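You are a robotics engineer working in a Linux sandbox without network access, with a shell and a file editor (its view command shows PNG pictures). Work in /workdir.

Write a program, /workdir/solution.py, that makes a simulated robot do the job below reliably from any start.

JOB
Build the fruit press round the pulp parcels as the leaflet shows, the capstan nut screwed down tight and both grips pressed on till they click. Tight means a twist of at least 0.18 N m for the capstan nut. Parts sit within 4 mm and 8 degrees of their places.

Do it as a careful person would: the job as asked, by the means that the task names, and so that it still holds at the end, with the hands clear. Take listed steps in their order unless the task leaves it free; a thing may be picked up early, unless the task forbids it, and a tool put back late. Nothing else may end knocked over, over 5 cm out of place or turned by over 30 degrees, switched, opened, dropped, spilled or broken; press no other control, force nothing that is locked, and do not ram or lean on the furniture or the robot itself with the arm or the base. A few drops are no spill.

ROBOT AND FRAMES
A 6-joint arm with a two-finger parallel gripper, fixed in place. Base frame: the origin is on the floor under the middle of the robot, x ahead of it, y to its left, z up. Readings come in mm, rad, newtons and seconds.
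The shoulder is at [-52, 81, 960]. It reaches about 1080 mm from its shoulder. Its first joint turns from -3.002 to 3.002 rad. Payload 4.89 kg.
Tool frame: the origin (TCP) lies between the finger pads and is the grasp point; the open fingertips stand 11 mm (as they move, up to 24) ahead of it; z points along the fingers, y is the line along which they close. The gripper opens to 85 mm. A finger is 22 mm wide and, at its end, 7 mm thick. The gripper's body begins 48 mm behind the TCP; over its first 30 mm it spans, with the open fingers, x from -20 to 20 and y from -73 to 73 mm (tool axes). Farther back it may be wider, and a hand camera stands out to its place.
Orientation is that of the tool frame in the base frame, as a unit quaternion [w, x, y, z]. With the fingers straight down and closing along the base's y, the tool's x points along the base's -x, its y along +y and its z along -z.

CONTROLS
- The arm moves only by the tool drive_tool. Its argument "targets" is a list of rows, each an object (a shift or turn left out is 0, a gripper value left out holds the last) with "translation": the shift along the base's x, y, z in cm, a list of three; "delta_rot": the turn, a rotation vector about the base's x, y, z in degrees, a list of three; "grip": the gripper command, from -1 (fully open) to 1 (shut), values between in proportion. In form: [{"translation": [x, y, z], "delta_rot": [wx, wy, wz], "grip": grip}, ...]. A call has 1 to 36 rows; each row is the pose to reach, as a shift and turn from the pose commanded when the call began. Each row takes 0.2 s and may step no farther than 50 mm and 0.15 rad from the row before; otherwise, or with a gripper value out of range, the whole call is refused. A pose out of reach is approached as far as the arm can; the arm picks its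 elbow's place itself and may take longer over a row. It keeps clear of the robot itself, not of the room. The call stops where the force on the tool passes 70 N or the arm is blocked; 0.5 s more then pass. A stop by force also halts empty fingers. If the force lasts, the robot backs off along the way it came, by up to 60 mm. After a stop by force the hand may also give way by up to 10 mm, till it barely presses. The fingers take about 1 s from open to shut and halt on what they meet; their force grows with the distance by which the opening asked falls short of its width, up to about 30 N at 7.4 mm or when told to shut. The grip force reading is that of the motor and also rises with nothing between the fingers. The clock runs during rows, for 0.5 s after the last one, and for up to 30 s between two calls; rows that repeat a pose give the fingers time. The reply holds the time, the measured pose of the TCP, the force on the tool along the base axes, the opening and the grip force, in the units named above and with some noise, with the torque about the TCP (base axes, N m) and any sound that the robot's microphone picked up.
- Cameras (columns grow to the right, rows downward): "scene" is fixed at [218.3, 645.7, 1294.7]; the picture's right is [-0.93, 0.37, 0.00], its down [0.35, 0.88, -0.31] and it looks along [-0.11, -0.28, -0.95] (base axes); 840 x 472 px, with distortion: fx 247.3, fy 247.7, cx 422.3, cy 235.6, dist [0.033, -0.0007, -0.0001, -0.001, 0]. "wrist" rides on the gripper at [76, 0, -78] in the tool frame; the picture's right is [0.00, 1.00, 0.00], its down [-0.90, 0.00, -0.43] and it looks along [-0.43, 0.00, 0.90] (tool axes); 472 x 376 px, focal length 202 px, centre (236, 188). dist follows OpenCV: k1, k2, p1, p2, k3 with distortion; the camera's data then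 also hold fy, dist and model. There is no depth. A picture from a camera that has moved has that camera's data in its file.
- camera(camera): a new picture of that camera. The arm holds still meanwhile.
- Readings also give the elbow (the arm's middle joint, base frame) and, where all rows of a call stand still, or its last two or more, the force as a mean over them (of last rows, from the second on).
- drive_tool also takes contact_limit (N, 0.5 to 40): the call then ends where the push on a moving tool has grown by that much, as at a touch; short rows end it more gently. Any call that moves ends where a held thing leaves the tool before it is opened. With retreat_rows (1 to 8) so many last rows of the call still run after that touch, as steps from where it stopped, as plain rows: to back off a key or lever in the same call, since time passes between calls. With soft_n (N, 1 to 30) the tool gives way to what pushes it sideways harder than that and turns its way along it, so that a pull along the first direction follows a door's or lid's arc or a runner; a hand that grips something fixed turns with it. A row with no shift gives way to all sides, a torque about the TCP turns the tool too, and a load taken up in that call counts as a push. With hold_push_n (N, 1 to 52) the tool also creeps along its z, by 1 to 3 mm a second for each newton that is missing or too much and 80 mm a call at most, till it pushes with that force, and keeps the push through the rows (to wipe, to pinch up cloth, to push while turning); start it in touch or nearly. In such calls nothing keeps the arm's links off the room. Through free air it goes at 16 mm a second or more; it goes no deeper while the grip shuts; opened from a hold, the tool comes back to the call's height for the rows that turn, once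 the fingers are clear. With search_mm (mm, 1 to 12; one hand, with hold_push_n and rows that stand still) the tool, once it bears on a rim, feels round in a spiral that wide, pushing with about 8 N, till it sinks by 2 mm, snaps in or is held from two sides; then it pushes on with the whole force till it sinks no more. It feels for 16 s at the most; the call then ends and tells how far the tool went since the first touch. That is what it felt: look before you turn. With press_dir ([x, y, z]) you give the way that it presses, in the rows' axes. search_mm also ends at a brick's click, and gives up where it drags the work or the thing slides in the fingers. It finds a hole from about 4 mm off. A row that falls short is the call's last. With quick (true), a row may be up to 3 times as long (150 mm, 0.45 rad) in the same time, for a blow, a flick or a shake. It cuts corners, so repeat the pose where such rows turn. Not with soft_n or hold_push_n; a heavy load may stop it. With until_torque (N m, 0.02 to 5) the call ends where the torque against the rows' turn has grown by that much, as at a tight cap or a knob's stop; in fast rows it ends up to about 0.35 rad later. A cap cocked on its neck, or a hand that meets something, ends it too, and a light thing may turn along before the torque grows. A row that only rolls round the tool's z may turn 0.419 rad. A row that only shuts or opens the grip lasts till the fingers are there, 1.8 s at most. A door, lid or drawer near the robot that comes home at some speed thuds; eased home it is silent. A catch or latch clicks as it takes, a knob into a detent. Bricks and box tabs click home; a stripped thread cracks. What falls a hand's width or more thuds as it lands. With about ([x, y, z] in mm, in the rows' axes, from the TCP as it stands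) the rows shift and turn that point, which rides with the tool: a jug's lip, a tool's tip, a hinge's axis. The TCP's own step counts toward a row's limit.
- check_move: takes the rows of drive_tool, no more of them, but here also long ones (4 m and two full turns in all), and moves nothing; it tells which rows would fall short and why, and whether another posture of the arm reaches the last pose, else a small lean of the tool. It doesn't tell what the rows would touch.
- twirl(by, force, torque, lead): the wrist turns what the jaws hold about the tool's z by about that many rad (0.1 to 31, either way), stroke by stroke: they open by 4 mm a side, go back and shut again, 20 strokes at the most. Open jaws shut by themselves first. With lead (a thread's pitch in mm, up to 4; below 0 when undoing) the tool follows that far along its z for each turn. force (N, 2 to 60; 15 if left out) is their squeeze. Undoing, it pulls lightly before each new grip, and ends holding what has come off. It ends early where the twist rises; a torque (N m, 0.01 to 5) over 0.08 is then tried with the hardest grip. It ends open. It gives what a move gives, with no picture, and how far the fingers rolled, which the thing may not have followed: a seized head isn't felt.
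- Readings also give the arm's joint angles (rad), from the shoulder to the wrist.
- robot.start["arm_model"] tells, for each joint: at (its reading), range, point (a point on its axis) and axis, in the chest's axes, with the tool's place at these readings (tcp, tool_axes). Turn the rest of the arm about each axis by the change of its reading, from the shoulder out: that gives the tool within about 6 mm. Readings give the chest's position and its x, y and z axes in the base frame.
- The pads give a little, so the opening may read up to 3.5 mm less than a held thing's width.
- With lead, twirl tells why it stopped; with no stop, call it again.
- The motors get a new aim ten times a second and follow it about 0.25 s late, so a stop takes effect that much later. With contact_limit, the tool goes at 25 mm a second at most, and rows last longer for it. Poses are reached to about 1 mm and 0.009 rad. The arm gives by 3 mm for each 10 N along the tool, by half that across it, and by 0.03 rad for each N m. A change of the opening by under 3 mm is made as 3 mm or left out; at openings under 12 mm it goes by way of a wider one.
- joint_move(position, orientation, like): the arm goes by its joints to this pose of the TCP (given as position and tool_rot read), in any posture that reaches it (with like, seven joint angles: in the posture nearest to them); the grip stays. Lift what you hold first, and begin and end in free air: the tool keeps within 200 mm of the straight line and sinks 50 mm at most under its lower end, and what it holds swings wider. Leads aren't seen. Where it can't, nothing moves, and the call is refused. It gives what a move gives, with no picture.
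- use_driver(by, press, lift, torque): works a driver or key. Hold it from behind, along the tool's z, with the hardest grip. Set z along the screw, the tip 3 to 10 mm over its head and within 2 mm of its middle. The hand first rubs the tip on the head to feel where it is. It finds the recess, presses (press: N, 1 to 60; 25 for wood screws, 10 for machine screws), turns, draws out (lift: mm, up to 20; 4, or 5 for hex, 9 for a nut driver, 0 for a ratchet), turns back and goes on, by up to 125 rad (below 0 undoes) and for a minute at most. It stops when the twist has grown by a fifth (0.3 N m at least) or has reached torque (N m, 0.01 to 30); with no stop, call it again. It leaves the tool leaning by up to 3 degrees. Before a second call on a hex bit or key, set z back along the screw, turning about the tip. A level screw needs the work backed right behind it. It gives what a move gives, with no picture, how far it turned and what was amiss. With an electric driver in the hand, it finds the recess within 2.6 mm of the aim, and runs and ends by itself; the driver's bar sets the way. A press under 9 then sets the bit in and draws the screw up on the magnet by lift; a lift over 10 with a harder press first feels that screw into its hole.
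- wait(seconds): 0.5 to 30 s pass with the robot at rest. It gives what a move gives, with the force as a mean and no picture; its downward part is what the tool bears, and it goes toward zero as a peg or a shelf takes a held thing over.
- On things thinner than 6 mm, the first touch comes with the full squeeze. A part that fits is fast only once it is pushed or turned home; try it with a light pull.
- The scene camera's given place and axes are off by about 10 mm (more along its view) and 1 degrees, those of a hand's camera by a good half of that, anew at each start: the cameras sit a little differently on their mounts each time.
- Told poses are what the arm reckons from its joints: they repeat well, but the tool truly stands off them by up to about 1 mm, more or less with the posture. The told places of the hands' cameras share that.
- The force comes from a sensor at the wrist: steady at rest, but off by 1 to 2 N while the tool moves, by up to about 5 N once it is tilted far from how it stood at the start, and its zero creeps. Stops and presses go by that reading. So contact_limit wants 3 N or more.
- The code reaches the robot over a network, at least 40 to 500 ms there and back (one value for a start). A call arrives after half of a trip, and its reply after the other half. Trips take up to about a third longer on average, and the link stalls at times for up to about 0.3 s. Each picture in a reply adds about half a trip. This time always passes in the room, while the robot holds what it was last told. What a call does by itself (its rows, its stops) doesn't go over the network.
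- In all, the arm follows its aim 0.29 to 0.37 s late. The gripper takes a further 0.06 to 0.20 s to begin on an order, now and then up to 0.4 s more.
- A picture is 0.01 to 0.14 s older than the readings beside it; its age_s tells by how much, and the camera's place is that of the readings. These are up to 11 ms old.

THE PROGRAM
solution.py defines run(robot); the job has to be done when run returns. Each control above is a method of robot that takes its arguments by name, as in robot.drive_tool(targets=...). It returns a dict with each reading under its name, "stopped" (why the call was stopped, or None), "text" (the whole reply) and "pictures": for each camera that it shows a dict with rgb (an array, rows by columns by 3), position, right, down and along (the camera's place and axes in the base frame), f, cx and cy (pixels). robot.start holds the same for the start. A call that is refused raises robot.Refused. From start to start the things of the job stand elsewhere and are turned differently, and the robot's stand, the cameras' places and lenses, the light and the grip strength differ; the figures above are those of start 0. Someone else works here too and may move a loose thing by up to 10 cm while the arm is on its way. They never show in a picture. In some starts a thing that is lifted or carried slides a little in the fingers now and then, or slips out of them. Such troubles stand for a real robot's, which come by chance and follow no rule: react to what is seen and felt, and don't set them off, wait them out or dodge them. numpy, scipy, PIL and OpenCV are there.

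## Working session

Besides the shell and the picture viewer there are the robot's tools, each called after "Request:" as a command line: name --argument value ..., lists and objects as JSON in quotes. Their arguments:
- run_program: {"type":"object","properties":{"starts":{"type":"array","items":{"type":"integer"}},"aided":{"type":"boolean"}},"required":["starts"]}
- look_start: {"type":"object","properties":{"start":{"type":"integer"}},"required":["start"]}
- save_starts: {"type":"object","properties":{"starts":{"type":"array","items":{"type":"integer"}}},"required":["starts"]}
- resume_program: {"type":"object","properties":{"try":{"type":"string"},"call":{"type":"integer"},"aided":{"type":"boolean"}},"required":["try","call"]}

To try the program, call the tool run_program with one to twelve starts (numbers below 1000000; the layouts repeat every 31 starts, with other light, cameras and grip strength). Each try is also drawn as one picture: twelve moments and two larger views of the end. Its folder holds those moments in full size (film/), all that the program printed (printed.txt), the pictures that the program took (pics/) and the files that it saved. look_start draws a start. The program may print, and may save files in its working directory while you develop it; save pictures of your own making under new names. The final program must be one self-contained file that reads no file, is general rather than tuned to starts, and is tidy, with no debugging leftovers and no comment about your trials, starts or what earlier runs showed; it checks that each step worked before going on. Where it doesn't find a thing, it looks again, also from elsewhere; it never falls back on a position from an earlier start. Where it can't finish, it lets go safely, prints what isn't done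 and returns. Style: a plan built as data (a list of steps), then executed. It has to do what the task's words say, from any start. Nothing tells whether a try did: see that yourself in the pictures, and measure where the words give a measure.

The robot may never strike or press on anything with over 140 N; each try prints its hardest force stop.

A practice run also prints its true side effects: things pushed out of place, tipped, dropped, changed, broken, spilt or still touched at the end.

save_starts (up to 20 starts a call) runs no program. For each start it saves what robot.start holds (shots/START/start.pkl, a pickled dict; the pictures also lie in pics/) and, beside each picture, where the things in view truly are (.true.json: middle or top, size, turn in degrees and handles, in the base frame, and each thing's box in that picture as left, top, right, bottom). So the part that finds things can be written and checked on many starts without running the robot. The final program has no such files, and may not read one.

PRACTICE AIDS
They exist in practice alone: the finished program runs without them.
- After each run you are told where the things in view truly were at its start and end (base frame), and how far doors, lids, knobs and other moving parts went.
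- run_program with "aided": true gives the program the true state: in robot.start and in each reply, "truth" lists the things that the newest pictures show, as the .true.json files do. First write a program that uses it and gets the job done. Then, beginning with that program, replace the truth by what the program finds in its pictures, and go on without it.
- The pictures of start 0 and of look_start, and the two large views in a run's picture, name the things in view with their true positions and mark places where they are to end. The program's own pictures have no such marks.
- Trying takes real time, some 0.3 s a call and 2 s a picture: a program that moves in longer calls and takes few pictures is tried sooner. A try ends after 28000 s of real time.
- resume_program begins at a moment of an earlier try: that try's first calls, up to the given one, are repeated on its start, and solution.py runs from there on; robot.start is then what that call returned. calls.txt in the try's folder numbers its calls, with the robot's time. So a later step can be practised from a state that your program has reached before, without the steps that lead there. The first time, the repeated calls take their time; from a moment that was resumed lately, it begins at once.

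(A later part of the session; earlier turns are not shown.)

Request:
run_program --starts '[220,221,222,223,225,226,227,228,229,230,232,233]'

```text
start 220: the program ran to its end; ended at 941 s after 391 calls; force stops 0; side effects: none; picture: runs/050_start220/film.png
truly, at the start (base frame, mm): fruit press pan middle [672.0, -460.0, 846.0], turned -135.0 degrees; drain disc middle [696.0, -205.0, 758.0], turned -159.0 degrees; pulp parcel middle [866.0, -347.0, 769.0], turned -8.0 degrees; basket half middle [856.0, -97.0, 782.0], turned 68.0 degrees; locking staple middle [295.0, -637.0, 769.0], turned -150.0 degrees; pressing board middle [476.0, -559.0, 757.0], turned -142.0 degrees; pressing block middle [543.0, -349.0, 752.0], turned -5.0 degrees; pulp parcel middle [1078.0, -340.0, 769.0], turned 133.0 degrees; basket half middle [976.0, -182.0, 782.0], turned -140.0 degrees; locking staple middle [260.0, -657.0, 769.0], turned -150.0 degrees; pressing board middle [405.0, -495.0, 757.0], turned 54.0 degrees; pressing block middle [756.0, -622.0, 752.0], turned 150.0 degrees; pressure plate middle [568.0, -605.0, 749.0], turned 38.0 degrees; capstan nut middle [409.0, -706.0, 754.0], turned 23.0 degrees; wooden grip middle [324.0, -563.0, 752.0], turned -122.0 degrees; wooden grip middle [291.0, -742.0, 752.0], turned 88.0 degrees
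truly, at the end (base frame, mm): fruit press pan middle [672.0, -460.0, 846.0], turned -135.0 degrees; pulp parcel middle [656.0, -445.0, 828.0], turned 45.0 degrees; basket half middle [656.0, -444.0, 837.0], turned 45.0 degrees; locking staple middle [624.0, -527.0, 872.0], turned 44.0 degrees; pressing board middle [661.0, -448.0, 874.0], turned 45.0 degrees; pressing block middle [699.0, -453.0, 899.0], turned 44.0 degrees; basket half middle [708.0, -495.0, 837.0], turned -135.0 degrees; locking staple middle [740.0, -411.0, 872.0], turned -135.0 degrees; pressing board middle [703.0, -490.0, 874.0], turned -135.0 degrees; pressing block middle [664.0, -486.0, 899.0], turned -135.0 degrees; pressure plate middle [682.0, -471.0, 920.0], turned 54.0 degrees; capstan nut middle [682.0, -470.0, 943.0], turned -2.0 degrees; wooden grip middle [627.0, -468.0, 961.0], turned 144.0 degrees; wooden grip middle [737.0, -472.0, 961.0], turned 101.0 degrees; leaflet middle [828.0, -782.0, 873.0], turned -140.0 degrees
The press is built.

start 221: the program ran to its end; ended at 986 s after 363 calls; force stops 0; side effects: none; picture: runs/050_start221/film.png
truly, at the start (base frame, mm): fruit press pan middle [563.0, 409.0, 846.0], turned -42.0 degrees; drain disc middle [349.0, 455.0, 758.0], turned 45.0 degrees; pulp parcel middle [416.0, 551.0, 769.0], turned -38.0 degrees; basket half middle [176.0, 664.0, 782.0], turned 152.0 degrees; locking staple middle [722.0, 63.0, 769.0], turned -46.0 degrees; pressing board middle [620.0, 189.0, 757.0], turned -50.0 degrees; pressing block middle [899.0, 172.0, 752.0], turned -22.0 degrees; pulp parcel middle [489.0, 666.0, 769.0], turned -155.0 degrees; basket half middle [369.0, 776.0, 782.0], turned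 -179.0 degrees; locking staple middle [750.0, 34.0, 769.0], turned -46.0 degrees; pressing board middle [702.0, 232.0, 757.0], turned -45.0 degrees; pressing block middle [774.0, 309.0, 752.0], turned -24.0 degrees; pressure plate middle [955.0, 295.0, 749.0], turned -32.0 degrees; capstan nut middle [803.0, 199.0, 754.0], turned -129.0 degrees; wooden grip middle [584.0, 117.0, 752.0], turned -74.0 degrees; wooden grip middle [489.0, 239.0, 752.0], turned -147.0 degrees
truly, at the end (base frame, mm): fruit press pan middle [563.0, 409.0, 846.0], turned -42.0 degrees; drain disc middle [573.0, 421.0, 813.0], turned 47.0 degrees; basket half middle [597.0, 447.0, 837.0], turned -42.0 degrees; locking staple middle [511.0, 476.0, 872.0], turned -42.0 degrees; pressing board middle [592.0, 442.0, 874.0], turned -42.0 degrees; pressing block middle [590.0, 404.0, 899.0], turned -42.0 degrees; basket half middle [548.0, 393.0, 837.0], turned 138.0 degrees; locking staple middle [635.0, 364.0, 872.0], turned -43.0 degrees; pressing board middle [552.0, 398.0, 874.0], turned 137.0 degrees; pressing block middle [555.0, 437.0, 899.0], turned -42.0 degrees; pressure plate middle [573.0, 420.0, 920.0], turned -55.0 degrees; capstan nut middle [573.0, 420.0, 943.0], turned 98.0 degrees; wooden grip middle [565.0, 475.0, 961.0], turned 173.0 degrees; wooden grip middle [581.0, 366.0, 961.0], turned -126.0 degrees; leaflet middle [787.0, 674.0, 873.0], turned -35.0 degrees
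The press is built.

start 222: the program ran to its end; ended at 875 s after 350 calls; force stops 0; side effects: none; picture: runs/050_start222/film.png
truly, at the start (base frame, mm): fruit press pan middle [622.0, -348.0, 846.0], turned -41.0 degrees; drain disc middle [784.0, -155.0, 758.0], turned -46.0 degrees; pulp parcel middle [852.0, -281.0, 769.0], turned 81.0 degrees; basket half middle [931.0, 9.0, 782.0], turned 75.0 degrees; locking staple middle [373.0, -630.0, 769.0], turned -118.0 degrees; pressing board middle [529.0, -655.0, 757.0], turned -139.0 degrees; pressing block middle [705.0, -606.0, 752.0], turned -31.0 degrees; pulp parcel middle [1045.0, -265.0, 769.0], turned 91.0 degrees; basket half middle [970.0, -151.0, 782.0], turned -142.0 degrees; locking staple middle [354.0, -666.0, 769.0], turned -118.0 degrees; pressing board middle [497.0, -508.0, 757.0], turned -123.0 degrees; pressing block middle [433.0, -797.0, 752.0], turned -124.0 degrees; pressure plate middle [586.0, -761.0, 749.0], turned -125.0 degrees; capstan nut middle [369.0, -832.0, 754.0], turned 121.0 degrees; wooden grip middle [389.0, -503.0, 752.0], turned -72.0 degrees; wooden grip middle [418.0, -581.0, 752.0], turned 90.0 degrees
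truly, at the end (base frame, mm): fruit press pan middle [622.0, -348.0, 846.0], turned -41.0 degrees; basket half middle [656.0, -309.0, 837.0], turned -40.0 degrees; locking staple middle [569.0, -284.0, 872.0], turned -39.0 degrees; pressing board middle [652.0, -314.0, 874.0], turned -40.0 degrees; pressing block middle [651.0, -353.0, 899.0], turned 140.0 degrees; basket half middle [608.0, -365.0, 837.0], turned 139.0 degrees; locking staple middle [696.0, -391.0, 872.0], turned -41.0 degrees; pressing board middle [614.0, -360.0, 874.0], turned 139.0 degrees; pressing block middle [615.0, -321.0, 899.0], turned -40.0 degrees; pressure plate middle [632.0, -336.0, 920.0], turned -76.0 degrees; capstan nut middle [632.0, -337.0, 943.0], turned 96.0 degrees; wooden grip middle [626.0, -282.0, 961.0], turned 36.0 degrees; wooden grip middle [638.0, -391.0, 961.0], turned 173.0 degrees
The press is built.

start 223: the program ran to its end; ended at 1019 s after 475 calls; force stops 0; side effects: none; picture: runs/050_start223/film.png
truly, at the start (base frame, mm): fruit press pan middle [641.0, -373.0, 846.0], turned -141.0 degrees; drain disc middle [667.0, -118.0, 758.0], turned -130.0 degrees; pulp parcel middle [748.0, -220.0, 769.0], turned -139.0 degrees; basket half middle [887.0, 87.0, 782.0], turned -117.0 degrees; locking staple middle [277.0, -552.0, 769.0], turned -133.0 degrees; pressing board middle [396.0, -396.0, 757.0], turned -135.0 degrees; pressing block middle [382.0, -611.0, 752.0], turned -133.0 degrees; pulp parcel middle [891.0, -239.0, 769.0], turned -139.0 degrees; basket half middle [1010.0, -91.0, 782.0], turned 95.0 degrees; locking staple middle [250.0, -582.0, 769.0], turned -133.0 degrees; pressing board middle [509.0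, -557.0, 757.0], turned -158.0 degrees; pressing block middle [565.0, -644.0, 752.0], turned 158.0 degrees; pressure plate middle [514.0, -760.0, 749.0], turned 160.0 degrees; capstan nut middle [172.0, -636.0, 754.0], turned -54.0 degrees; wooden grip middle [545.0, -224.0, 752.0], turned 166.0 degrees; wooden grip middle [359.0, -497.0, 752.0], turned 179.0 degrees
truly, at the end (base frame, mm): fruit press pan middle [641.0, -373.0, 846.0], turned -141.0 degrees; drain disc middle [650.0, -384.0, 813.0], turned -145.0 degrees; basket half middle [673.0, -413.0, 837.0], turned -141.0 degrees; locking staple middle [586.0, -438.0, 872.0], turned 39.0 degrees; pressing board middle [631.0, -363.0, 874.0], turned 40.0 degrees; pressing block middle [631.0, -402.0, 899.0], turned -140.0 degrees; basket half middle [627.0, -356.0, 837.0], turned 39.0 degrees; locking staple middle [715.0, -332.0, 872.0], turned 40.0 degrees; pressing board middle [668.0, -408.0, 874.0], turned -140.0 degrees; pressing block middle [668.0, -370.0, 899.0], turned -140.0 degrees; pressure plate middle [650.0, -384.0, 920.0], turned -176.0 degrees; capstan nut middle [650.0, -384.0, 943.0], turned -5.0 degrees; wooden grip middle [705.0, -389.0, 961.0], turned 89.0 degrees; wooden grip middle [595.0, -379.0, 961.0], turned 146.0 degrees; leaflet middle [842.0, -611.0, 873.0], turned -135.0 degrees
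solution.py:2423: RuntimeWarning: invalid value encountered in arccos
  _log('move', m.thing.kind, 'lean %.0f cost %.1f tilt %.0f cam %s' % (m.thing.lean / DEG, m.cost, np.arccos(-T[2, 2]) / DEG, 'low' if T[2, 0] < 1e-6 else 'high'), more, 'at', m.thing.middle.round(), 'r %.0f cpu %.1f' % (distance_out(m.thing.middle), time.process_time() - pre[0]))
The press is built.

start 225: the program ran to its end; ended at 1011 s after 425 calls; force stops 0; side effects: none; picture: runs/050_start225/film.png
truly, at the start (base frame, mm): fruit press pan middle [495.0, 636.0, 846.0], turned -45.0 degrees; drain disc middle [205.0, 732.0, 758.0], turned -47.0 degrees; pulp parcel middle [337.0, 780.0, 769.0], turned -69.0 degrees; basket half middle [77.0, 837.0, 782.0], turned 82.0 degrees; locking staple middle [647.0, 251.0, 769.0], turned -29.0 degrees; pressing board middle [554.0, 386.0, 757.0], turned 86.0 degrees; pressing block middle [702.0, 365.0, 752.0], turned 11.0 degrees; pulp parcel middle [454.0, 849.0, 769.0], turned -159.0 degrees; basket half middle [199.0, 1000.0, 782.0], turned 156.0 degrees; locking staple middle [682.0, 232.0, 769.0], turned -29.0 degrees; pressing board middle [417.0, 482.0, 757.0], turned 129.0 degrees; pressing block middle [685.0, 578.0, 752.0], turned 123.0 degrees; pressure plate middle [927.0, 473.0, 749.0], turned -43.0 degrees; capstan nut middle [600.0, 474.0, 754.0], turned -48.0 degrees; wooden grip middle [782.0, 566.0, 752.0], turned -137.0 degrees; wooden grip middle [731.0, 517.0, 752.0], turned -45.0 degrees
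truly, at the end (base frame, mm): fruit press pan middle [495.0, 636.0, 846.0], turned -45.0 degrees; basket half middle [480.0, 620.0, 837.0], turned 135.0 degrees; locking staple middle [564.0, 589.0, 872.0], turned 135.0 degrees; pressing board middle [486.0, 626.0, 874.0], turned 135.0 degrees; pressing block middle [525.0, 631.0, 899.0], turned -45.0 degrees; basket half middle [532.0, 672.0, 837.0], turned -45.0 degrees; locking staple middle [447.0, 705.0, 872.0], turned -46.0 degrees; pressing board middle [527.0, 667.0, 874.0], turned -45.0 degrees; pressing block middle [491.0, 664.0, 899.0], turned -154.0 degrees; pressure plate middle [506.0, 647.0, 920.0], turned 49.0 degrees; capstan nut middle [506.0, 647.0, 943.0], turned 95.0 degrees; wooden grip middle [510.0, 592.0, 961.0], turned -144.0 degrees; wooden grip middle [501.0, 702.0, 961.0], turned -166.0 degrees; leaflet middle [805.0, 812.0, 873.0], turned -52.0 degrees
The press is built.

start 226: the program ran to its end; ended at 833 s after 326 calls; force stops 0; side effects: none; picture: runs/050_start226/film.png
truly, at the start (base frame, mm): fruit press pan middle [624.0, 45.0, 846.0], turned -178.0 degrees; drain disc middle [563.0, 379.0, 758.0], turned -90.0 degrees; pulp parcel middle [463.0, 71.0, 769.0], turned 89.0 degrees; basket half middle [637.0, 545.0, 782.0], turned -23.0 degrees; locking staple middle [571.0, -306.0, 769.0], turned -128.0 degrees; pressing board middle [499.0, -161.0, 757.0], turned 3.0 degrees; pressing block middle [747.0, -138.0, 752.0], turned 172.0 degrees; pulp parcel middle [728.0, 253.0, 769.0], turned 24.0 degrees; basket half middle [729.0, 386.0, 782.0], turned -179.0 degrees; locking staple middle [547.0, -338.0, 769.0], turned -128.0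 degrees; pressing board middle [606.0, -174.0, 757.0], turned -94.0 degrees; pressing block middle [783.0, 47.0, 752.0], turned -176.0 degrees; pressure plate middle [841.0, -265.0, 749.0], turned -5.0 degrees; capstan nut middle [693.0, -295.0, 754.0], turned 72.0 degrees; wooden grip middle [457.0, -283.0, 752.0], turned 23.0 degrees; wooden grip middle [842.0, -181.0, 752.0], turned 32.0 degrees
truly, at the end (base frame, mm): fruit press pan middle [624.0, 45.0, 846.0], turned -178.0 degrees; pulp parcel middle [624.0, -6.0, 828.0], turned -178.0 degrees; basket half middle [623.0, 66.0, 837.0], turned 2.0 degrees; locking staple middle [707.0, 33.0, 872.0], turned -178.0 degrees; pressing board middle [623.0, 60.0, 874.0], turned 2.0 degrees; pressing block middle [599.0, 29.0, 899.0], turned 2.0 degrees; basket half middle [625.0, -6.0, 837.0], turned -178.0 degrees; locking staple middle [541.0, 27.0, 872.0], turned 2.0 degrees; pressing board middle [624.0, 0.0, 874.0], turned -178.0 degrees; pressing block middle [648.0, 30.0, 899.0], turned -179.0 degrees; pressure plate middle [625.0, 29.0, 920.0], turned 12.0 degrees; capstan nut middle [624.0, 30.0, 943.0], turned 137.0 degrees; wooden grip middle [584.0, 67.0, 961.0], turned 153.0 degrees; wooden grip middle [665.0, -7.0, 961.0], turned -85.0 degrees; leaflet middle [985.0, 64.0, 873.0], turned -89.0 degrees
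The press is built.

start 227: the program ran to its end; ended at 877 s after 354 calls; force stops 0; side effects: none; picture: runs/050_start227/film.png
truly, at the start (base frame, mm): fruit press pan middle [689.0, 243.0, 846.0], turned 179.0 degrees; drain disc middle [669.0, 450.0, 758.0], turned -88.0 degrees; pulp parcel middle [866.0, 257.0, 769.0], turned 118.0 degrees; basket half middle [605.0, 642.0, 782.0], turned -94.0 degrees; locking staple middle [617.0, -164.0, 769.0], turned -100.0 degrees; pressing board middle [583.0, 9.0, 757.0], turned 128.0 degrees; pressing block middle [864.0, 164.0, 752.0], turned -93.0 degrees; pulp parcel middle [842.0, 505.0, 769.0], turned -23.0 degrees; basket half middle [808.0, 670.0, 782.0], turned 80.0 degrees; locking staple middle [611.0, -204.0, 769.0], turned -100.0 degrees; pressing board middle [687.0, 53.0, 757.0], turned -87.0 degrees; pressing block middle [821.0, 58.0, 752.0], turned -19.0 degrees; pressure plate middle [811.0, -90.0, 749.0], turned 110.0 degrees; capstan nut middle [725.0, -115.0, 754.0], turned -90.0 degrees; wooden grip middle [703.0, -256.0, 752.0], turned 125.0 degrees; wooden grip middle [577.0, -97.0, 752.0], turned 82.0 degrees
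truly, at the end (base frame, mm): fruit press pan middle [689.0, 243.0, 846.0], turned 179.0 degrees; basket half middle [688.0, 192.0, 837.0], turned 179.0 degrees; locking staple middle [606.0, 229.0, 872.0], turned 0.0 degrees; pressing board middle [688.0, 199.0, 874.0], turned 180.0 degrees; pressing block middle [666.0, 228.0, 899.0], turned 0.0 degrees; basket half middle [689.0, 264.0, 837.0], turned -1.0 degrees; locking staple middle [772.0, 227.0, 872.0], turned -2.0 degrees; pressing board middle [689.0, 258.0, 874.0], turned -1.0 degrees; pressing block middle [713.0, 230.0, 899.0], turned -1.0 degrees; pressure plate middle [689.0, 229.0, 920.0], turned 139.0 degrees; capstan nut middle [689.0, 228.0, 943.0], turned -42.0 degrees; wooden grip middle [730.0, 191.0, 961.0], turned -147.0 degrees; wooden grip middle [648.0, 265.0, 961.0], turned -165.0 degrees
The press is built.

start 228: the program ran to its end; ended at 824 s after 329 calls; force stops 0; side effects: none; picture: runs/050_start228/film.png
truly, at the start (base frame, mm): fruit press pan middle [850.0, 100.0, 846.0], turned -90.0 degrees; drain disc middle [745.0, 280.0, 758.0], turned 172.0 degrees; pulp parcel middle [856.0, 302.0, 769.0], turned -97.0 degrees; basket half middle [734.0, 489.0, 782.0], turned -77.0 degrees; locking staple middle [703.0, -198.0, 769.0], turned -117.0 degrees; pressing board middle [700.0, -86.0, 757.0], turned 85.0 degrees; pressing block middle [675.0, 20.0, 752.0], turned -106.0 degrees; pulp parcel middle [945.0, 314.0, 769.0], turned 84.0 degrees; basket half middle [1007.0, 520.0, 782.0], turned 27.0 degrees; locking staple middle [685.0, -234.0, 769.0], turned -117.0 degrees; pressing board middle [872.0, -116.0, 757.0], turned -102.0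 degrees; pressing block middle [840.0, -269.0, 752.0], turned -23.0 degrees; pressure plate middle [992.0, -160.0, 749.0], turned 66.0 degrees; capstan nut middle [748.0, -388.0, 754.0], turned 179.0 degrees; wooden grip middle [674.0, -327.0, 752.0], turned -66.0 degrees; wooden grip middle [814.0, -473.0, 752.0], turned -130.0 degrees
truly, at the end (base frame, mm): fruit press pan middle [850.0, 100.0, 846.0], turned -90.0 degrees; drain disc middle [866.0, 100.0, 813.0], turned 155.0 degrees; basket half middle [902.0, 100.0, 837.0], turned -91.0 degrees; locking staple middle [866.0, 183.0, 872.0], turned 90.0 degrees; pressing board middle [895.0, 99.0, 874.0], turned -91.0 degrees; pressing block middle [867.0, 75.0, 899.0], turned -90.0 degrees; basket half middle [829.0, 99.0, 837.0], turned 89.0 degrees; locking staple middle [864.0, 16.0, 872.0], turned -90.0 degrees; pressing board middle [836.0, 100.0, 874.0], turned 90.0 degrees; pressing block middle [867.0, 123.0, 899.0], turned -91.0 degrees; pressure plate middle [865.0, 100.0, 920.0], turned 142.0 degrees; capstan nut middle [865.0, 100.0, 943.0], turned 45.0 degrees; wooden grip middle [826.0, 61.0, 961.0], turned 180.0 degrees; wooden grip middle [904.0, 139.0, 961.0], turned 149.0 degrees; leaflet middle [1186.0, 175.0, 873.0], turned -110.0 degrees
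The press is built.

start 229: the program ran to its end; ended at 869 s after 348 calls; force stops 0; side effects: none; picture: runs/050_start229/film.png
truly, at the start (base frame, mm): fruit press pan middle [704.0, 96.0, 846.0], turned -95.0 degrees; drain disc middle [600.0, 286.0, 758.0], turned -179.0 degrees; pulp parcel middle [760.0, 271.0, 769.0], turned -33.0 degrees; basket half middle [572.0, 515.0, 782.0], turned 61.0 degrees; locking staple middle [554.0, -321.0, 769.0], turned -92.0 degrees; pressing board middle [563.0, -218.0, 757.0], turned 6.0 degrees; pressing block middle [856.0, 107.0, 752.0], turned 178.0 degrees; pulp parcel middle [909.0, 418.0, 769.0], turned 74.0 degrees; basket half middle [741.0, 513.0, 782.0], turned -93.0 degrees; locking staple middle [553.0, -361.0, 769.0], turned -92.0 degrees; pressing board middle [719.0, -127.0, 757.0], turned -113.0 degrees; pressing block middle [560.0, -109.0, 752.0], turned 15.0 degrees; pressure plate middle [834.0, -268.0, 749.0], turned 56.0 degrees; capstan nut middle [698.0, -299.0, 754.0], turned -45.0 degrees; wooden grip middle [634.0, -80.0, 752.0], turned 110.0 degrees; wooden grip middle [810.0, -82.0, 752.0], turned 141.0 degrees
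truly, at the end (base frame, mm): fruit press pan middle [704.0, 96.0, 846.0], turned -95.0 degrees; pulp parcel middle [684.0, 98.0, 828.0], turned 84.0 degrees; basket half middle [684.0, 97.0, 837.0], turned 86.0 degrees; locking staple middle [714.0, 12.0, 872.0], turned 84.0 degrees; pressing board middle [750.0, 93.0, 874.0], turned -94.0 degrees; pressing block middle [724.0, 119.0, 899.0], turned -94.0 degrees; basket half middle [756.0, 92.0, 837.0], turned -94.0 degrees; locking staple middle [727.0, 177.0, 872.0], turned 86.0 degrees; pressing board middle [692.0, 97.0, 874.0], turned 86.0 degrees; pressing block middle [720.0, 72.0, 899.0], turned 85.0 degrees; pressure plate middle [720.0, 95.0, 920.0], turned 81.0 degrees; capstan nut middle [719.0, 95.0, 943.0], turned 42.0 degrees; wooden grip middle [678.0, 58.0, 961.0], turned 178.0 degrees; wooden grip middle [760.0, 132.0, 961.0], turned 146.0 degrees; leaflet middle [1017.0, 102.0, 873.0], turned -85.0 degrees
The press is built.

start 230: the program ran to its end; ended at 934 s after 373 calls; force stops 0; side effects: none; picture: runs/050_start230/film.png
truly, at the start (base frame, mm): fruit press pan middle [697.0, 81.0, 846.0], turned 97.0 degrees; drain disc middle [562.0, 291.0, 758.0], turned -8.0 degrees; pulp parcel middle [493.0, 128.0, 769.0], turned 77.0 degrees; basket half middle [535.0, 514.0, 782.0], turned 140.0 degrees; locking staple middle [492.0, -269.0, 769.0], turned -76.0 degrees; pressing board middle [494.0, -160.0, 757.0], turned 167.0 degrees; pressing block middle [763.0, -164.0, 752.0], turned 56.0 degrees; pulp parcel middle [730.0, 281.0, 769.0], turned 45.0 degrees; basket half middle [794.0, 498.0, 782.0], turned 27.0 degrees; locking staple middle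 [501.0, -307.0, 769.0], turned -76.0 degrees; pressing board middle [862.0, -328.0, 757.0], turned -167.0 degrees; pressing block middle [499.0, 11.0, 752.0], turned -159.0 degrees; pressure plate middle [602.0, -529.0, 749.0], turned -40.0 degrees; capstan nut middle [591.0, -233.0, 754.0], turned -92.0 degrees; wooden grip middle [631.0, -115.0, 752.0], turned 173.0 degrees; wooden grip middle [677.0, -272.0, 752.0], turned 34.0 degrees
truly, at the end (base frame, mm): fruit press pan middle [697.0, 81.0, 846.0], turned 97.0 degrees; basket half middle [647.0, 75.0, 837.0], turned 97.0 degrees; locking staple middle [693.0, -3.0, 872.0], turned 96.0 degrees; pressing board middle [654.0, 75.0, 874.0], turned 97.0 degrees; pressing block middle [681.0, 101.0, 899.0], turned 97.0 degrees; pulp parcel middle [647.0, 73.0, 828.0], turned 96.0 degrees; basket half middle [719.0, 83.0, 837.0], turned -83.0 degrees; locking staple middle [673.0, 160.0, 872.0], turned -84.0 degrees; pressing board middle [712.0, 81.0, 874.0], turned -83.0 degrees; pressing block middle [686.0, 55.0, 899.0], turned -82.0 degrees; pressure plate middle [683.0, 79.0, 920.0], turned 12.0 degrees; capstan nut middle [682.0, 79.0, 943.0], turned -124.0 degrees; wooden grip middle [713.0, 125.0, 961.0], turned 162.0 degrees; wooden grip middle [652.0, 33.0, 961.0], turned -161.0 degrees; leaflet middle [972.0, 141.0, 873.0], turned -97.0 degrees
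The press is built.

start 232: the program ran to its end; ended at 960 s after 370 calls; force stops 0; side effects: none; picture: runs/050_start232/film.png
truly, at the start (base frame, mm): fruit press pan middle [828.0, 99.0, 846.0], turned -92.0 degrees; drain disc middle [687.0, 327.0, 758.0], turned 103.0 degrees; pulp parcel middle [983.0, 301.0, 769.0], turned 92.0 degrees; basket half middle [723.0, 547.0, 782.0], turned -82.0 degrees; locking staple middle [707.0, -232.0, 769.0], turned -80.0 degrees; pressing board middle [651.0, -116.0, 757.0], turned -7.0 degrees; pressing block middle [974.0, -140.0, 752.0], turned 68.0 degrees; pulp parcel middle [852.0, 354.0, 769.0], turned 12.0 degrees; basket half middle [993.0, 490.0, 782.0], turned -32.0 degrees; locking staple middle [713.0, -272.0, 769.0], turned -80.0 degrees; pressing board middle [775.0, -100.0, 757.0], turned -69.0 degrees; pressing block middle [1044.0, -225.0, 752.0], turned -97.0 degrees; pressure plate middle [825.0, -334.0, 749.0], turned -70.0 degrees; capstan nut middle [718.0, -442.0, 754.0], turned -161.0 degrees; wooden grip middle [593.0, -355.0, 752.0], turned -146.0 degrees; wooden grip middle [707.0, -370.0, 752.0], turned -38.0 degrees
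truly, at the end (base frame, mm): fruit press pan middle [828.0, 99.0, 846.0], turned -92.0 degrees; drain disc middle [844.0, 99.0, 813.0], turned 72.0 degrees; basket half middle [880.0, 98.0, 837.0], turned -92.0 degrees; locking staple middle [841.0, 17.0, 872.0], turned 87.0 degrees; pressing board middle [814.0, 101.0, 874.0], turned 88.0 degrees; pressing block middle [843.0, 76.0, 899.0], turned 88.0 degrees; basket half middle [807.0, 100.0, 837.0], turned 88.0 degrees; locking staple middle [847.0, 182.0, 872.0], turned 89.0 degrees; pressing board middle [873.0, 98.0, 874.0], turned -92.0 degrees; pressing block middle [846.0, 123.0, 899.0], turned -93.0 degrees; pressure plate middle [844.0, 99.0, 920.0], turned -38.0 degrees; capstan nut middle [843.0, 98.0, 943.0], turned 49.0 degrees; wooden grip middle [879.0, 140.0, 961.0], turned 150.0 degrees; wooden grip middle [808.0, 57.0, 961.0], turned -143.0 degrees; leaflet middle [1145.0, 64.0, 873.0], turned -87.0 degrees
The press is built.

start 233: the program ran to its end; ended at 887 s after 338 calls; force stops 0; side effects: none; picture: runs/050_start233/film.png
truly, at the start (base frame, mm): fruit press pan middle [700.0, 150.0, 846.0], turned -90.0 degrees; drain disc middle [541.0, 391.0, 758.0], turned 37.0 degrees; pulp parcel middle [805.0, 336.0, 769.0], turned -172.0 degrees; basket half middle [530.0, 613.0, 782.0], turned -88.0 degrees; locking staple middle [561.0, -141.0, 769.0], turned -83.0 degrees; pressing board middle [762.0, -23.0, 757.0], turned -92.0 degrees; pressing block middle [887.0, 88.0, 752.0], turned 148.0 degrees; pulp parcel middle [829.0, 525.0, 769.0], turned -75.0 degrees; basket half middle [686.0, 505.0, 782.0], turned 97.0 degrees; locking staple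 middle [565.0, -181.0, 769.0], turned -83.0 degrees; pressing board middle [794.0, -238.0, 757.0], turned -174.0 degrees; pressing block middle [653.0, -107.0, 752.0], turned 138.0 degrees; pressure plate middle [666.0, -318.0, 749.0], turned 77.0 degrees; capstan nut middle [855.0, -41.0, 754.0], turned 102.0 degrees; wooden grip middle [542.0, -338.0, 752.0], turned 156.0 degrees; wooden grip middle [647.0, 6.0, 752.0], turned -159.0 degrees
truly, at the end (base frame, mm): fruit press pan middle [700.0, 150.0, 846.0], turned -90.0 degrees; basket half middle [751.0, 150.0, 837.0], turned -91.0 degrees; locking staple middle [714.0, 67.0, 872.0], turned 90.0 degrees; pressing board middle [744.0, 150.0, 874.0], turned -90.0 degrees; pressing block middle [715.0, 125.0, 899.0], turned 90.0 degrees; basket half middle [678.0, 150.0, 837.0], turned 90.0 degrees; locking staple middle [715.0, 233.0, 872.0], turned 90.0 degrees; pressing board middle [685.0, 150.0, 874.0], turned 89.0 degrees; pressing block middle [715.0, 174.0, 899.0], turned 89.0 degrees; pressure plate middle [715.0, 151.0, 920.0], turned 122.0 degrees; capstan nut middle [715.0, 150.0, 943.0], turned -133.0 degrees; wooden grip middle [752.0, 190.0, 961.0], turned 152.0 degrees; wooden grip middle [678.0, 110.0, 961.0], turned -177.0 degrees; leaflet middle [1046.0, 171.0, 873.0], turned -91.0 degrees
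The press is built.
```

```bash
cd /workdir; for d in runs/050_start*; do echo "$d: $(grep -E '!!!!!' $d/log.txt | cut -c1-110 | tr '\n' '|')"; done; grep -E 'block' runs/050_start225/log.txt | cut -c1-210; ls runs/050_start225/film
```

```text
runs/050_start220: [80 173s] !!!!! Setback the parcel has slipped|
runs/050_start221: [278 799s] !!!!! Setback the grip was not where it had been|
runs/050_start222: 
runs/050_start223: [11 21s] !!!!! Setback the arm was stopped: stopped in row 14: the arm was blocked; the commanded pose is now |[22 34s] !!!!! Setback the arm was stopped: the arm leant on something|[24 36s] !!!!! Setback the arm was stopped: the arm leant on something|[35 50s] !!!!! Setback the arm was stopped: the arm leant on something|[37 52s] !!!!! Setback the arm was stopped: stopped in row 3: the arm was blocked; the commanded pose is now t|[48 64s] !!!!! Setback the arm was stopped: stopped in row 4: the arm was blocked (hand on something outside);|[50 66s] !!!!! Setback the arm was stopped: the arm leant on something|[61 80s] !!!!! Setback the arm was stopped: the arm leant on something|[63 83s] !!!!! Setback the arm was stopped: the arm leant on something|[374 846s] !!!!! Setback the grip has turned too far in the fingers|
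runs/050_start225: [197 406s] !!!!! Setback the board was not where it had been|[249 510s] !!!!! Setback the arm was stopped: stopped in row 10: the held thing left the tool; the commanded p|[305 634s] !!!!! Setback the arm was stopped: stopped in row 6: the held thing left the tool; the commanded po|
runs/050_start226: 
runs/050_start227: [288 756s] !!!!! Setback the grip needs another grasp|
runs/050_start228: 
runs/050_start229: 
runs/050_start230: [95 203s] !!!!! Setback the half was not where it had been|[309 806s] !!!!! Setback there is no way to take hold of the grip|
runs/050_start232: 
runs/050_start233: [75 171s] !!!!! Setback the parcel was not where it had been|
[36 62s] pan [504.9 647.4 738. ] [  0.    0.  -44.9] mount [ -3.4  -1.7 -10.5] [ 0.3  0.2 -0.5] stock block 1.30 block 1.28 plate 1.20 board 1.17 disc 1.16 board 1.14 parcel 1.14 half 1.12 grip 1.08 nut 1.06 ha
[224 464s] ===== 10 first pressing block real 542 cpu 51
[224 464s] move block lean 0 cost 5.4 tilt 14 cam low w 24 back [0. 0. 0.] -> press tilt 14 lean 0 at [701. 366. 751.] r 738 cpu 1.0
[226 469s] recheck block True [-0.1 -1.  -0.2] [ 0.   0.  -0.2] ag 0.94 at [702. 366. 751.]
[231 477s] held block True [-0.1 -0.2  0.1] [-0.1  0.4 -0.1] ag 0.86 n 115 fits 2 op 23.9 Fz -0.4
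[233 482s] held block True [-0.1 -0.   0.1] [-0.2 -0.  -0. ] ag 0.93 n 115 fits 2 op 23.9 Fz -0.8
[235 488s] lowered block [-0.1  0.1  1.6]
[240 493s] onpress block ag 0.71 n 210 [ 25.3   1.9 148.1] [ 0.  0. 90.] moved [0.1 0.1 0.7]
[241 495s] ===== 11 second pressing block real 572 cpu 54
[241 495s] move block lean 0 cost 5.5 tilt 14 cam low w 24 back [0. 0. 0.] -> press tilt 14 lean 0 at [683. 578. 751.] r 850 cpu 0.5
[243 500s] recheck block True [ 0.4  0.1 -0.3] [ 0.   0.  -0.1] ag 0.92 at [684. 578. 751.]
[248 506s] held block True [-0.1 -0.1  0. ] [ 0.1  0.5 -0. ] ag 0.92 n 115 fits 2 op 23.9 Fz -1.2
[251 512s] ===== 11 second pressing block real 586 cpu 56
[258 522s] fallen block score 1.30 lean 0 bottom 0.0 at [636. 620. 750.] up [0. 0. 1.] cpu 1
[258 522s] seek block -> None
[258 522s] move block lean 0 cost 20.2 tilt 45 cam high w 30 back [0. 0. 0.] -> [282. 674. 738.] tilt 45 lean 0 at [636. 620. 750.] r 847 cpu 15.3
[261 549s] recheck block True [0.7 0.3 0.4] [-0. -0. -0.] ag 0.79 at [636. 621. 750.]
[266 556s] held block True [ 0.3  0.4 -0. ] [ 10.8   1.5 -10.8] ag 0.96 n 85 fits 34 op 23.9 Fz -0.9
[268 563s] held block True [-0. -0.  0.] [-0.1 -0.  -0. ] ag 0.97 n 108 fits 2 op 23.9 Fz -0.2
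[279 585s] fallen block score 1.32 lean 0 bottom 0.0 at [283. 674. 750.] up [ 0. -0.  1.] cpu 1
[279 585s] seek block -> None
[279 585s] move block lean 0 cost 6.2 tilt 14 cam low w 24 back [0. 0. 0.] -> press tilt 14 lean 0 at [283. 674. 750.] r 710 cpu 1.5
[281 592s] recheck block True [ 0.7 -0.1  0.1] [-0.   0.  -0.1] ag 0.96 at [282. 675. 750.]
[286 599s] held block True [-0.2 -0.1 -0.3] [-0.1 -0.2  0. ] ag 0.93 n 115 fits 2 op 23.9 Fz -1.0
[288 603s] held block True [ 0.6 -0.2 -1.5] [ 0.5  5.6 -0.2] ag 0.90 n 114 fits 1 op 23.9 Fz -1.0
[291 611s] lowered block [0.4 0.4 2.5]
[296 617s] onpress block ag 0.73 n 210 [-23.    1.3 148.1] [ 0.   0.  88.9] moved [0.1 0.1 0.7]
00_0s.png
01_39s.png
02_78s.png
03_123s.png
04_153s.png
05_220s.png
06_278s.png
07_395s.png
08_495s.png
09_681s.png
10_887s.png
11_1011s.png
```

View /workdir/runs/050_start225/film.png

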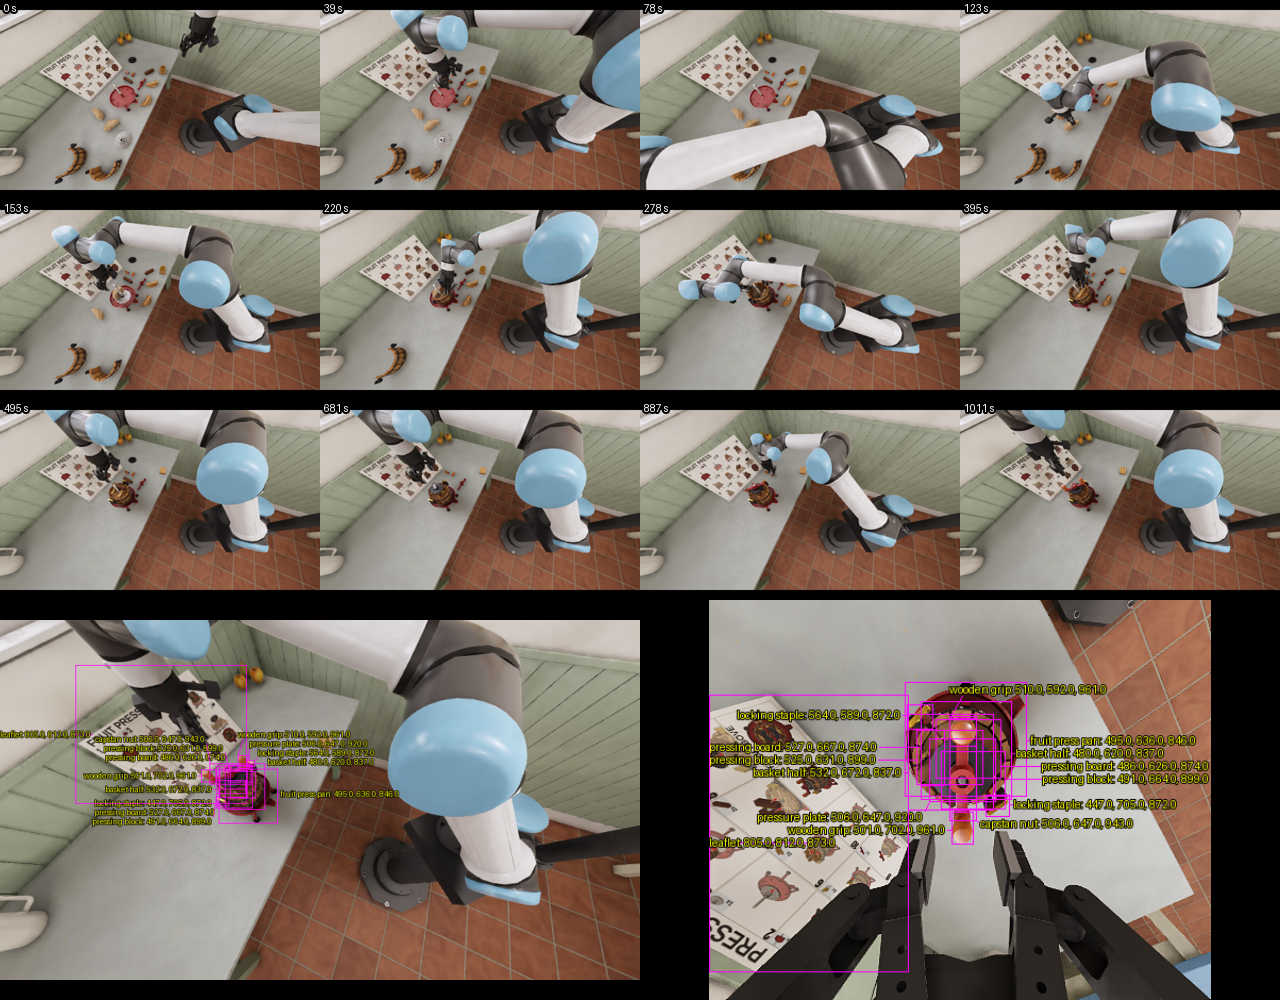

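```bash
cd /workdir; head -60 runs/050_start223/log.txt | cut -c1-330; head -70 runs/050_start223/calls.txt | cut -c1-200
```

```text
[0 0s] ===== 0 find the pan and the parts real 0 cpu 1
[7 13s]   drive_tool {} z 1128.3 F [0.3, -0.1, 0.3] T [0.05, 0.04, -0.02] op 85.2 0.0 out of reach, approached as far as the arm can: row 17 (row 17: the arm would meet the robot's body; short by 13.0 mm and 0.017 rad)
[11 21s]   drive_tool {} z 1043.7 F [0.1, -1.1, -0.5] T [0.18, 0.03, 0.04] op 85.2 0.2 the wrist leant on something, up to 90 N|hardest press of base, trunk or arm so far: 44 N|stops so far: 1|stopped in row 14: the arm was blocked; the commanded pose is now the measured one
[11 21s] !!!!! Setback the arm was stopped: stopped in row 14: the arm was blocked; the commanded pose is now the measured one
[12 22s]   wait {'seconds': 0.5} z 1043.8 F [-0.4, -0.8, -0.9] T [0.15, -0.05, 0.02] op 85.2 0.0 mean force: [-0.36, -0.86, -0.73]|hardest press of base, trunk or arm so far: 44 N|stops so far: 1
[13 23s]   drive_tool {} z 1064.0 F [0.2, -1.4, -0.4] T [0.21, 0.03, 0.02] op 85.2 0.0 hardest press of base, trunk or arm so far: 44 N|stops so far: 1
[13 23s] recover -> None
[13 23s] ===== 0 find the pan and the parts real 15 cpu 1
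[14 25s]   drive_tool {} z 1070.5 F [-0.5, -1.1, -0.7] T [0.19, -0.05, 0.01] op 85.2 0.0 out of reach, approached as far as the arm can: row 1 (row 1: the arm would meet the robot's body; short by 18.0 mm and 0.017 rad)|hardest press of base, trunk or arm so far: 44 N|stops so far: 1
[16 28s]   drive_tool {} z 1014.1 F [-0.4, -1.1, -0.3] T [0.17, -0.03, 0.01] op 85.2 0.0 hardest press of base, trunk or arm so far: 44 N|stops so far: 1
[18 30s]   drive_tool {} z 1017.7 F [0.1, -1.3, -0.4] T [0.23, 0.03, 0.04] op 85.2 0.1 out of reach, approached as far as the arm can: row 3 (row 3: joint 3 at its end (1 is at the shoulder); short by 26.0 mm and 0.035 rad)|hardest press of base, trunk or arm so far: 44 N|stops so far: 1
[20 32s]   drive_tool {} z 1042.3 F [-0.3, -0.8, -0.2] T [0.14, -0.04, 0.01] op 85.2 0.0 out of reach, approached as far as the arm can: row 4 (row 4: the arm would meet the robot's body; short by 23.0 mm and 0.035 rad)|hardest press of base, trunk or arm so far: 44 N|stops so far: 1
[22 34s]   drive_tool {} z 1004.4 F [-0.4, -1.2, -0.4] T [0.19, -0.06, 0.03] op 85.2 0.0 out of reach, approached as far as the arm can: row 3 (row 3: joint 3 at its end (1 is at the shoulder); short by 10.0 mm and 0.017 rad)|the wrist leant on something, up to 10 N|hardest press of base, trunk or arm so far: 44 N|stops so far: 
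[22 34s] !!!!! Setback the arm was stopped: the arm leant on something
[23 35s]   wait {'seconds': 0.5} z 1004.3 F [0.1, -1.1, 0.0] T [0.17, 0.01, 0.05] op 85.2 0.1 mean force: [-0.23, -1.19, -0.39]|the wrist leant on something, up to 10 N|hardest press of base, trunk or arm so far: 44 N|stops so far: 1
[24 36s]   drive_tool {} z 1023.0 F [0.0, -0.7, -0.3] T [0.11, 0.01, 0.04] op 85.2 0.0 the wrist leant on something, up to 13 N|hardest press of base, trunk or arm so far: 44 N|stops so far: 1
[24 36s] !!!!! Setback the arm was stopped: the arm leant on something
[25 38s]   wait {'seconds': 0.5} z 1023.0 F [-0.1, -0.7, -0.2] T [0.12, 0.0, 0.03] op 85.2 0.0 mean force: [-0.1, -0.83, -0.23]|hardest press of base, trunk or arm so far: 44 N|stops so far: 1
[26 40s]   drive_tool {} z 1042.6 F [-0.6, -1.6, -1.3] T [0.27, -0.07, 0.01] op 85.2 0.1 hardest press of base, trunk or arm so far: 44 N|stops so far: 1
[26 40s] recover -> None
[26 40s] ===== 0 find the pan and the parts real 27 cpu 2
[27 41s]   drive_tool {} z 1065.3 F [0.1, -0.9, -0.6] T [0.16, 0.01, 0.02] op 85.2 0.0 out of reach, approached as far as the arm can: row 2 (row 2: the arm would meet the robot's body; short by 22.0 mm and 0.035 rad)|hardest press of base, trunk or arm so far: 44 N|stops so far: 1
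[29 44s]   drive_tool {} z 1011.4 F [-0.9, -1.4, -0.1] T [0.21, -0.09, -0.02] op 85.2 0.1 hardest press of base, trunk or arm so far: 44 N|stops so far: 1
[31 45s]   drive_tool {} z 1017.6 F [-0.7, -0.9, -0.1] T [0.15, -0.08, 0.0] op 85.2 0.0 out of reach, approached as far as the arm can: row 3 (row 3: joint 3 at its end (1 is at the shoulder); short by 29.0 mm and 0.017 rad)|hardest press of base, trunk or arm so far: 44 N|stops so far: 1
[33 48s]   drive_tool {} z 1052.2 F [-0.8, -0.9, 0.1] T [0.15, -0.12, 0.0] op 85.2 0.1 out of reach, approached as far as the arm can: row 7 (row 7: the arm would meet the robot's body; short by 10.0 mm and 0.017 rad)|hardest press of base, trunk or arm so far: 44 N|stops so far: 1
[35 50s]   drive_tool {} z 1028.5 F [-0.3, -0.8, -0.5] T [0.14, -0.04, 0.01] op 85.2 0.1 out of reach, approached as far as the arm can: row 3 (row 3: joint 3 at its end (1 is at the shoulder); short by 32.0 mm and 0.035 rad)|the wrist leant on something, up to 17 N|hardest press of base, trunk or arm so far: 44 N|stops so far: 
[35 50s] !!!!! Setback the arm was stopped: the arm leant on something
[36 51s]   wait {'seconds': 0.5} z 1028.5 F [-0.3, -0.5, -0.6] T [0.11, -0.03, 0.01] op 85.2 0.1 mean force: [-0.37, -0.73, -0.46]|the wrist leant on something, up to 19 N|hardest press of base, trunk or arm so far: 44 N|stops so far: 1
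[37 52s]   drive_tool {} z 1031.3 F [-0.7, -0.5, -0.1] T [0.09, -0.08, 0.0] op 85.2 0.1 the wrist leant on something, up to 31 N|hardest press of base, trunk or arm so far: 44 N|stops so far: 2|stopped in row 3: the arm was blocked; the commanded pose is now the measured one
[37 52s] !!!!! Setback the arm was stopped: stopped in row 3: the arm was blocked; the commanded pose is now the measured one
[38 53s]   wait {'seconds': 0.5} z 1030.9 F [-0.5, -0.6, 0.0] T [0.1, -0.05, 0.01] op 85.2 0.1 mean force: [-0.54, -0.61, 0.06]|the wrist leant on something, up to 4 N|hardest press of base, trunk or arm so far: 44 N|stops so far: 2
[39 54s]   drive_tool {} z 1051.3 F [-0.8, -1.0, -0.8] T [0.17, -0.09, -0.01] op 85.2 0.0 hardest press of base, trunk or arm so far: 44 N|stops so far: 2
[39 54s] recover -> None
[39 54s] ===== 0 find the pan and the parts real 38 cpu 2
[40 56s]   drive_tool {} z 1069.4 F [-0.2, -1.1, -0.4] T [0.17, -0.01, 0.01] op 85.2 0.1 out of reach, approached as far as the arm can: row 2 (row 2: the arm would meet the robot's body; short by 31.0 mm and 0.035 rad)|hardest press of base, trunk or arm so far: 44 N|stops so far: 2
[42 58s]   drive_tool {} z 1013.1 F [-0.7, -1.8, -1.0] T [0.28, -0.08, -0.01] op 85.2 0.1 hardest press of base, trunk or arm so far: 44 N|stops so far: 2
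[44 60s]   drive_tool {} z 1018.1 F [-0.4, -0.5, -0.6] T [0.13, -0.04, 0.02] op 85.2 0.1 out of reach, approached as far as the arm can: row 4 (row 4: joint 3 at its end (1 is at the shoulder); short by 38.0 mm and 0.052 rad)|hardest press of base, trunk or arm so far: 44 N|stops so far: 2
[46 62s]   drive_tool {} z 1043.3 F [-1.2, -1.6, 0.0] T [0.24, -0.16, -0.01] op 85.2 0.1 out of reach, approached as far as the arm can: row 4 (row 4: the arm would meet the robot's body; short by 20.0 mm and 0.017 rad)|hardest press of base, trunk or arm so far: 44 N|stops so far: 2
[48 64s]   drive_tool {} z 1007.8 F [-0.2, -1.0, -1.3] T [0.17, 0.01, 0.03] op 85.2 0.0 out of reach, approached as far as the arm can: row 3 (row 3: joint 3 at its end (1 is at the shoulder); short by 24.0 mm and 0.035 rad)|the wrist leant on something, up to 79 N|hardest press of base, trunk or arm so far: 77 N|stops so far: 3
[48 64s] !!!!! Setback the arm was stopped: stopped in row 4: the arm was blocked (hand on something outside); the commanded pose is now the measured one
[49 65s]   wait {'seconds': 0.5} z 1007.6 F [0.2, -0.4, -0.8] T [0.11, 0.04, 0.04] op 85.2 0.1 mean force: [0.14, -0.65, -0.83]|the wrist leant on something, up to 40 N|hardest press of base, trunk or arm so far: 77 N|stops so far: 3
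[50 66s]   drive_tool {} z 1025.9 F [-0.4, -1.2, -0.4] T [0.2, -0.06, 0.02] op 85.2 0.0 the wrist leant on something, up to 18 N|hardest press of base, trunk or arm so far: 77 N|stops so far: 3
[50 66s] !!!!! Setback the arm was stopped: the arm leant on something
[51 68s]   wait {'seconds': 0.5} z 1025.9 F [-0.3, -1.1, -0.5] T [0.2, -0.04, 0.03] op 85.2 0.0 mean force: [-0.43, -1.08, -0.75]|hardest press of base, trunk or arm so far: 77 N|stops so far: 3
[52 69s]   drive_tool {} z 1046.0 F [-0.4, -1.4, -0.4] T [0.23, -0.04, 0.03] op 85.2 0.0 hardest press of base, trunk or arm so far: 77 N|stops so far: 3
[52 69s] recover -> None
[52 69s] ===== 0 find the pan and the parts real 48 cpu 3
[53 70s]   drive_tool {} z 1065.6 F [0.0, -1.3, -0.2] T [0.2, 0.02, 0.01] op 85.2 0.1 out of reach, approached as far as the arm can: row 2 (row 2: the arm would meet the robot's body; short by 28.0 mm and 0.052 rad)|hardest press of base, trunk or arm so far: 77 N|stops so far: 3
[55 73s]   drive_tool {} z 1011.6 F [-0.3, -0.9, 0.0] T [0.15, -0.04, 0.01] op 85.2 0.0 hardest press of base, trunk or arm so far: 77 N|stops so far: 3
[57 75s]   drive_tool {} z 1018.0 F [-0.8, -1.1, -0.6] T [0.18, -0.09, -0.02] op 85.2 0.1 out of reach, approached as far as the arm can: row 3 (row 3: joint 3 at its end (1 is at the shoulder); short by 31.0 mm and 0.017 rad)|hardest press of base, trunk or arm so far: 77 N|stops so far: 3
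[59 78s]   drive_tool {} z 1050.6 F [-0.6, -0.2, -0.5] T [0.06, -0.07, 0.0] op 85.2 0.1 out of reach, approached as far as the arm can: row 7 (row 7: the arm would meet the robot's body; short by 18.0 mm and 0.017 rad)|hardest press of base, trunk or arm so far: 77 N|stops so far: 3
[61 80s]   drive_tool {} z 1029.4 F [-0.2, -0.8, 0.1] T [0.12, -0.03, 0.02] op 85.2 0.1 out of reach, approached as far as the arm can: row 3 (row 3: joint 3 at its end (1 is at the shoulder); short by 36.0 mm and 0.035 rad)|the wrist leant on something, up to 11 N|hardest press of base, trunk or arm so far: 77 N|stops so far: 3
[61 80s] !!!!! Setback the arm was stopped: the arm leant on something
[62 81s]   wait {'seconds': 0.5} z 1029.3 F [-0.1, -1.2, -0.2] T [0.19, 0.0, 0.02] op 85.2 0.1 mean force: [-0.26, -0.92, -0.08]|the wrist leant on something, up to 9 N|hardest press of base, trunk or arm so far: 77 N|stops so far: 3
[63 83s]   drive_tool {} z 1047.7 F [-0.1, -0.5, -0.2] T [0.08, 0.0, 0.02] op 85.2 0.1 the wrist leant on something, up to 30 N|hardest press of base, trunk or arm so far: 77 N|stops so far: 3
[63 83s] !!!!! Setback the arm was stopped: the arm leant on something
[64 84s]   wait {'seconds': 0.5} z 1047.7 F [-0.3, -0.2, -0.1] T [0.04, -0.02, 0.02] op 85.2 0.0 mean force: [-0.2, -0.48, -0.3]|hardest press of base, trunk or arm so far: 77 N|stops so far: 3
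[65 85s]   drive_tool {} z 1067.9 F [-1.0, -0.8, 0.1] T [0.13, -0.12, -0.01] op 85.2 0.0 hardest press of base, trunk or arm so far: 77 N|stops so far: 3
[65 85s] recover -> None
[65 85s] ===== 0 find the pan and the parts real 61 cpu 3
1 3.2 s drive_tool
2 3.3 s camera
3 4.9 s drive_tool
4 5.0 s camera
5 8.3 s drive_tool
6 8.5 s camera
7 12.8 s drive_tool
8 12.8 s camera
9 16.3 s drive_tool
10 16.4 s camera
11 20.8 s drive_tool
12 21.8 s wait
13 23.1 s drive_tool
14 25.0 s drive_tool
15 25.1 s camera
16 28.2 s drive_tool
17 28.3 s camera
18 29.9 s drive_tool
19 30.0 s camera
20 32.0 s drive_tool
21 32.1 s camera
22 33.8 s drive_tool
23 34.9 s wait
24 36.4 s drive_tool
25 37.6 s wait
26 39.8 s drive_tool
27 41.1 s drive_tool
28 41.2 s camera
29 43.5 s drive_tool
30 43.6 s camera
31 45.3 s drive_tool
32 45.4 s camera
33 47.7 s drive_tool
34 47.8 s camera
35 49.7 s drive_tool
36 50.8 s wait
37 51.9 s drive_tool
38 53.0 s wait
39 54.4 s drive_tool
40 55.7 s drive_tool
41 55.8 s camera
42 57.9 s drive_tool
43 58.0 s camera
44 59.7 s drive_tool
45 59.8 s camera
46 61.6 s drive_tool
47 61.7 s camera
48 64.0 s drive_tool
49 65.2 s wait
50 66.5 s drive_tool
51 67.6 s wait
52 69.0 s drive_tool
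53 70.2 s drive_tool
54 70.3 s camera
55 73.4 s drive_tool
56 73.5 s camera
57 75.2 s drive_tool
58 75.3 s camera
59 78.5 s drive_tool
60 78.6 s camera
61 80.3 s drive_tool
62 81.4 s wait
63 82.7 s drive_tool
64 83.8 s wait
65 85.0 s drive_tool
66 86.4 s drive_tool
67 86.5 s camera
68 88.7 s drive_tool
69 88.8 s camera
70 90.8 s drive_tool
```

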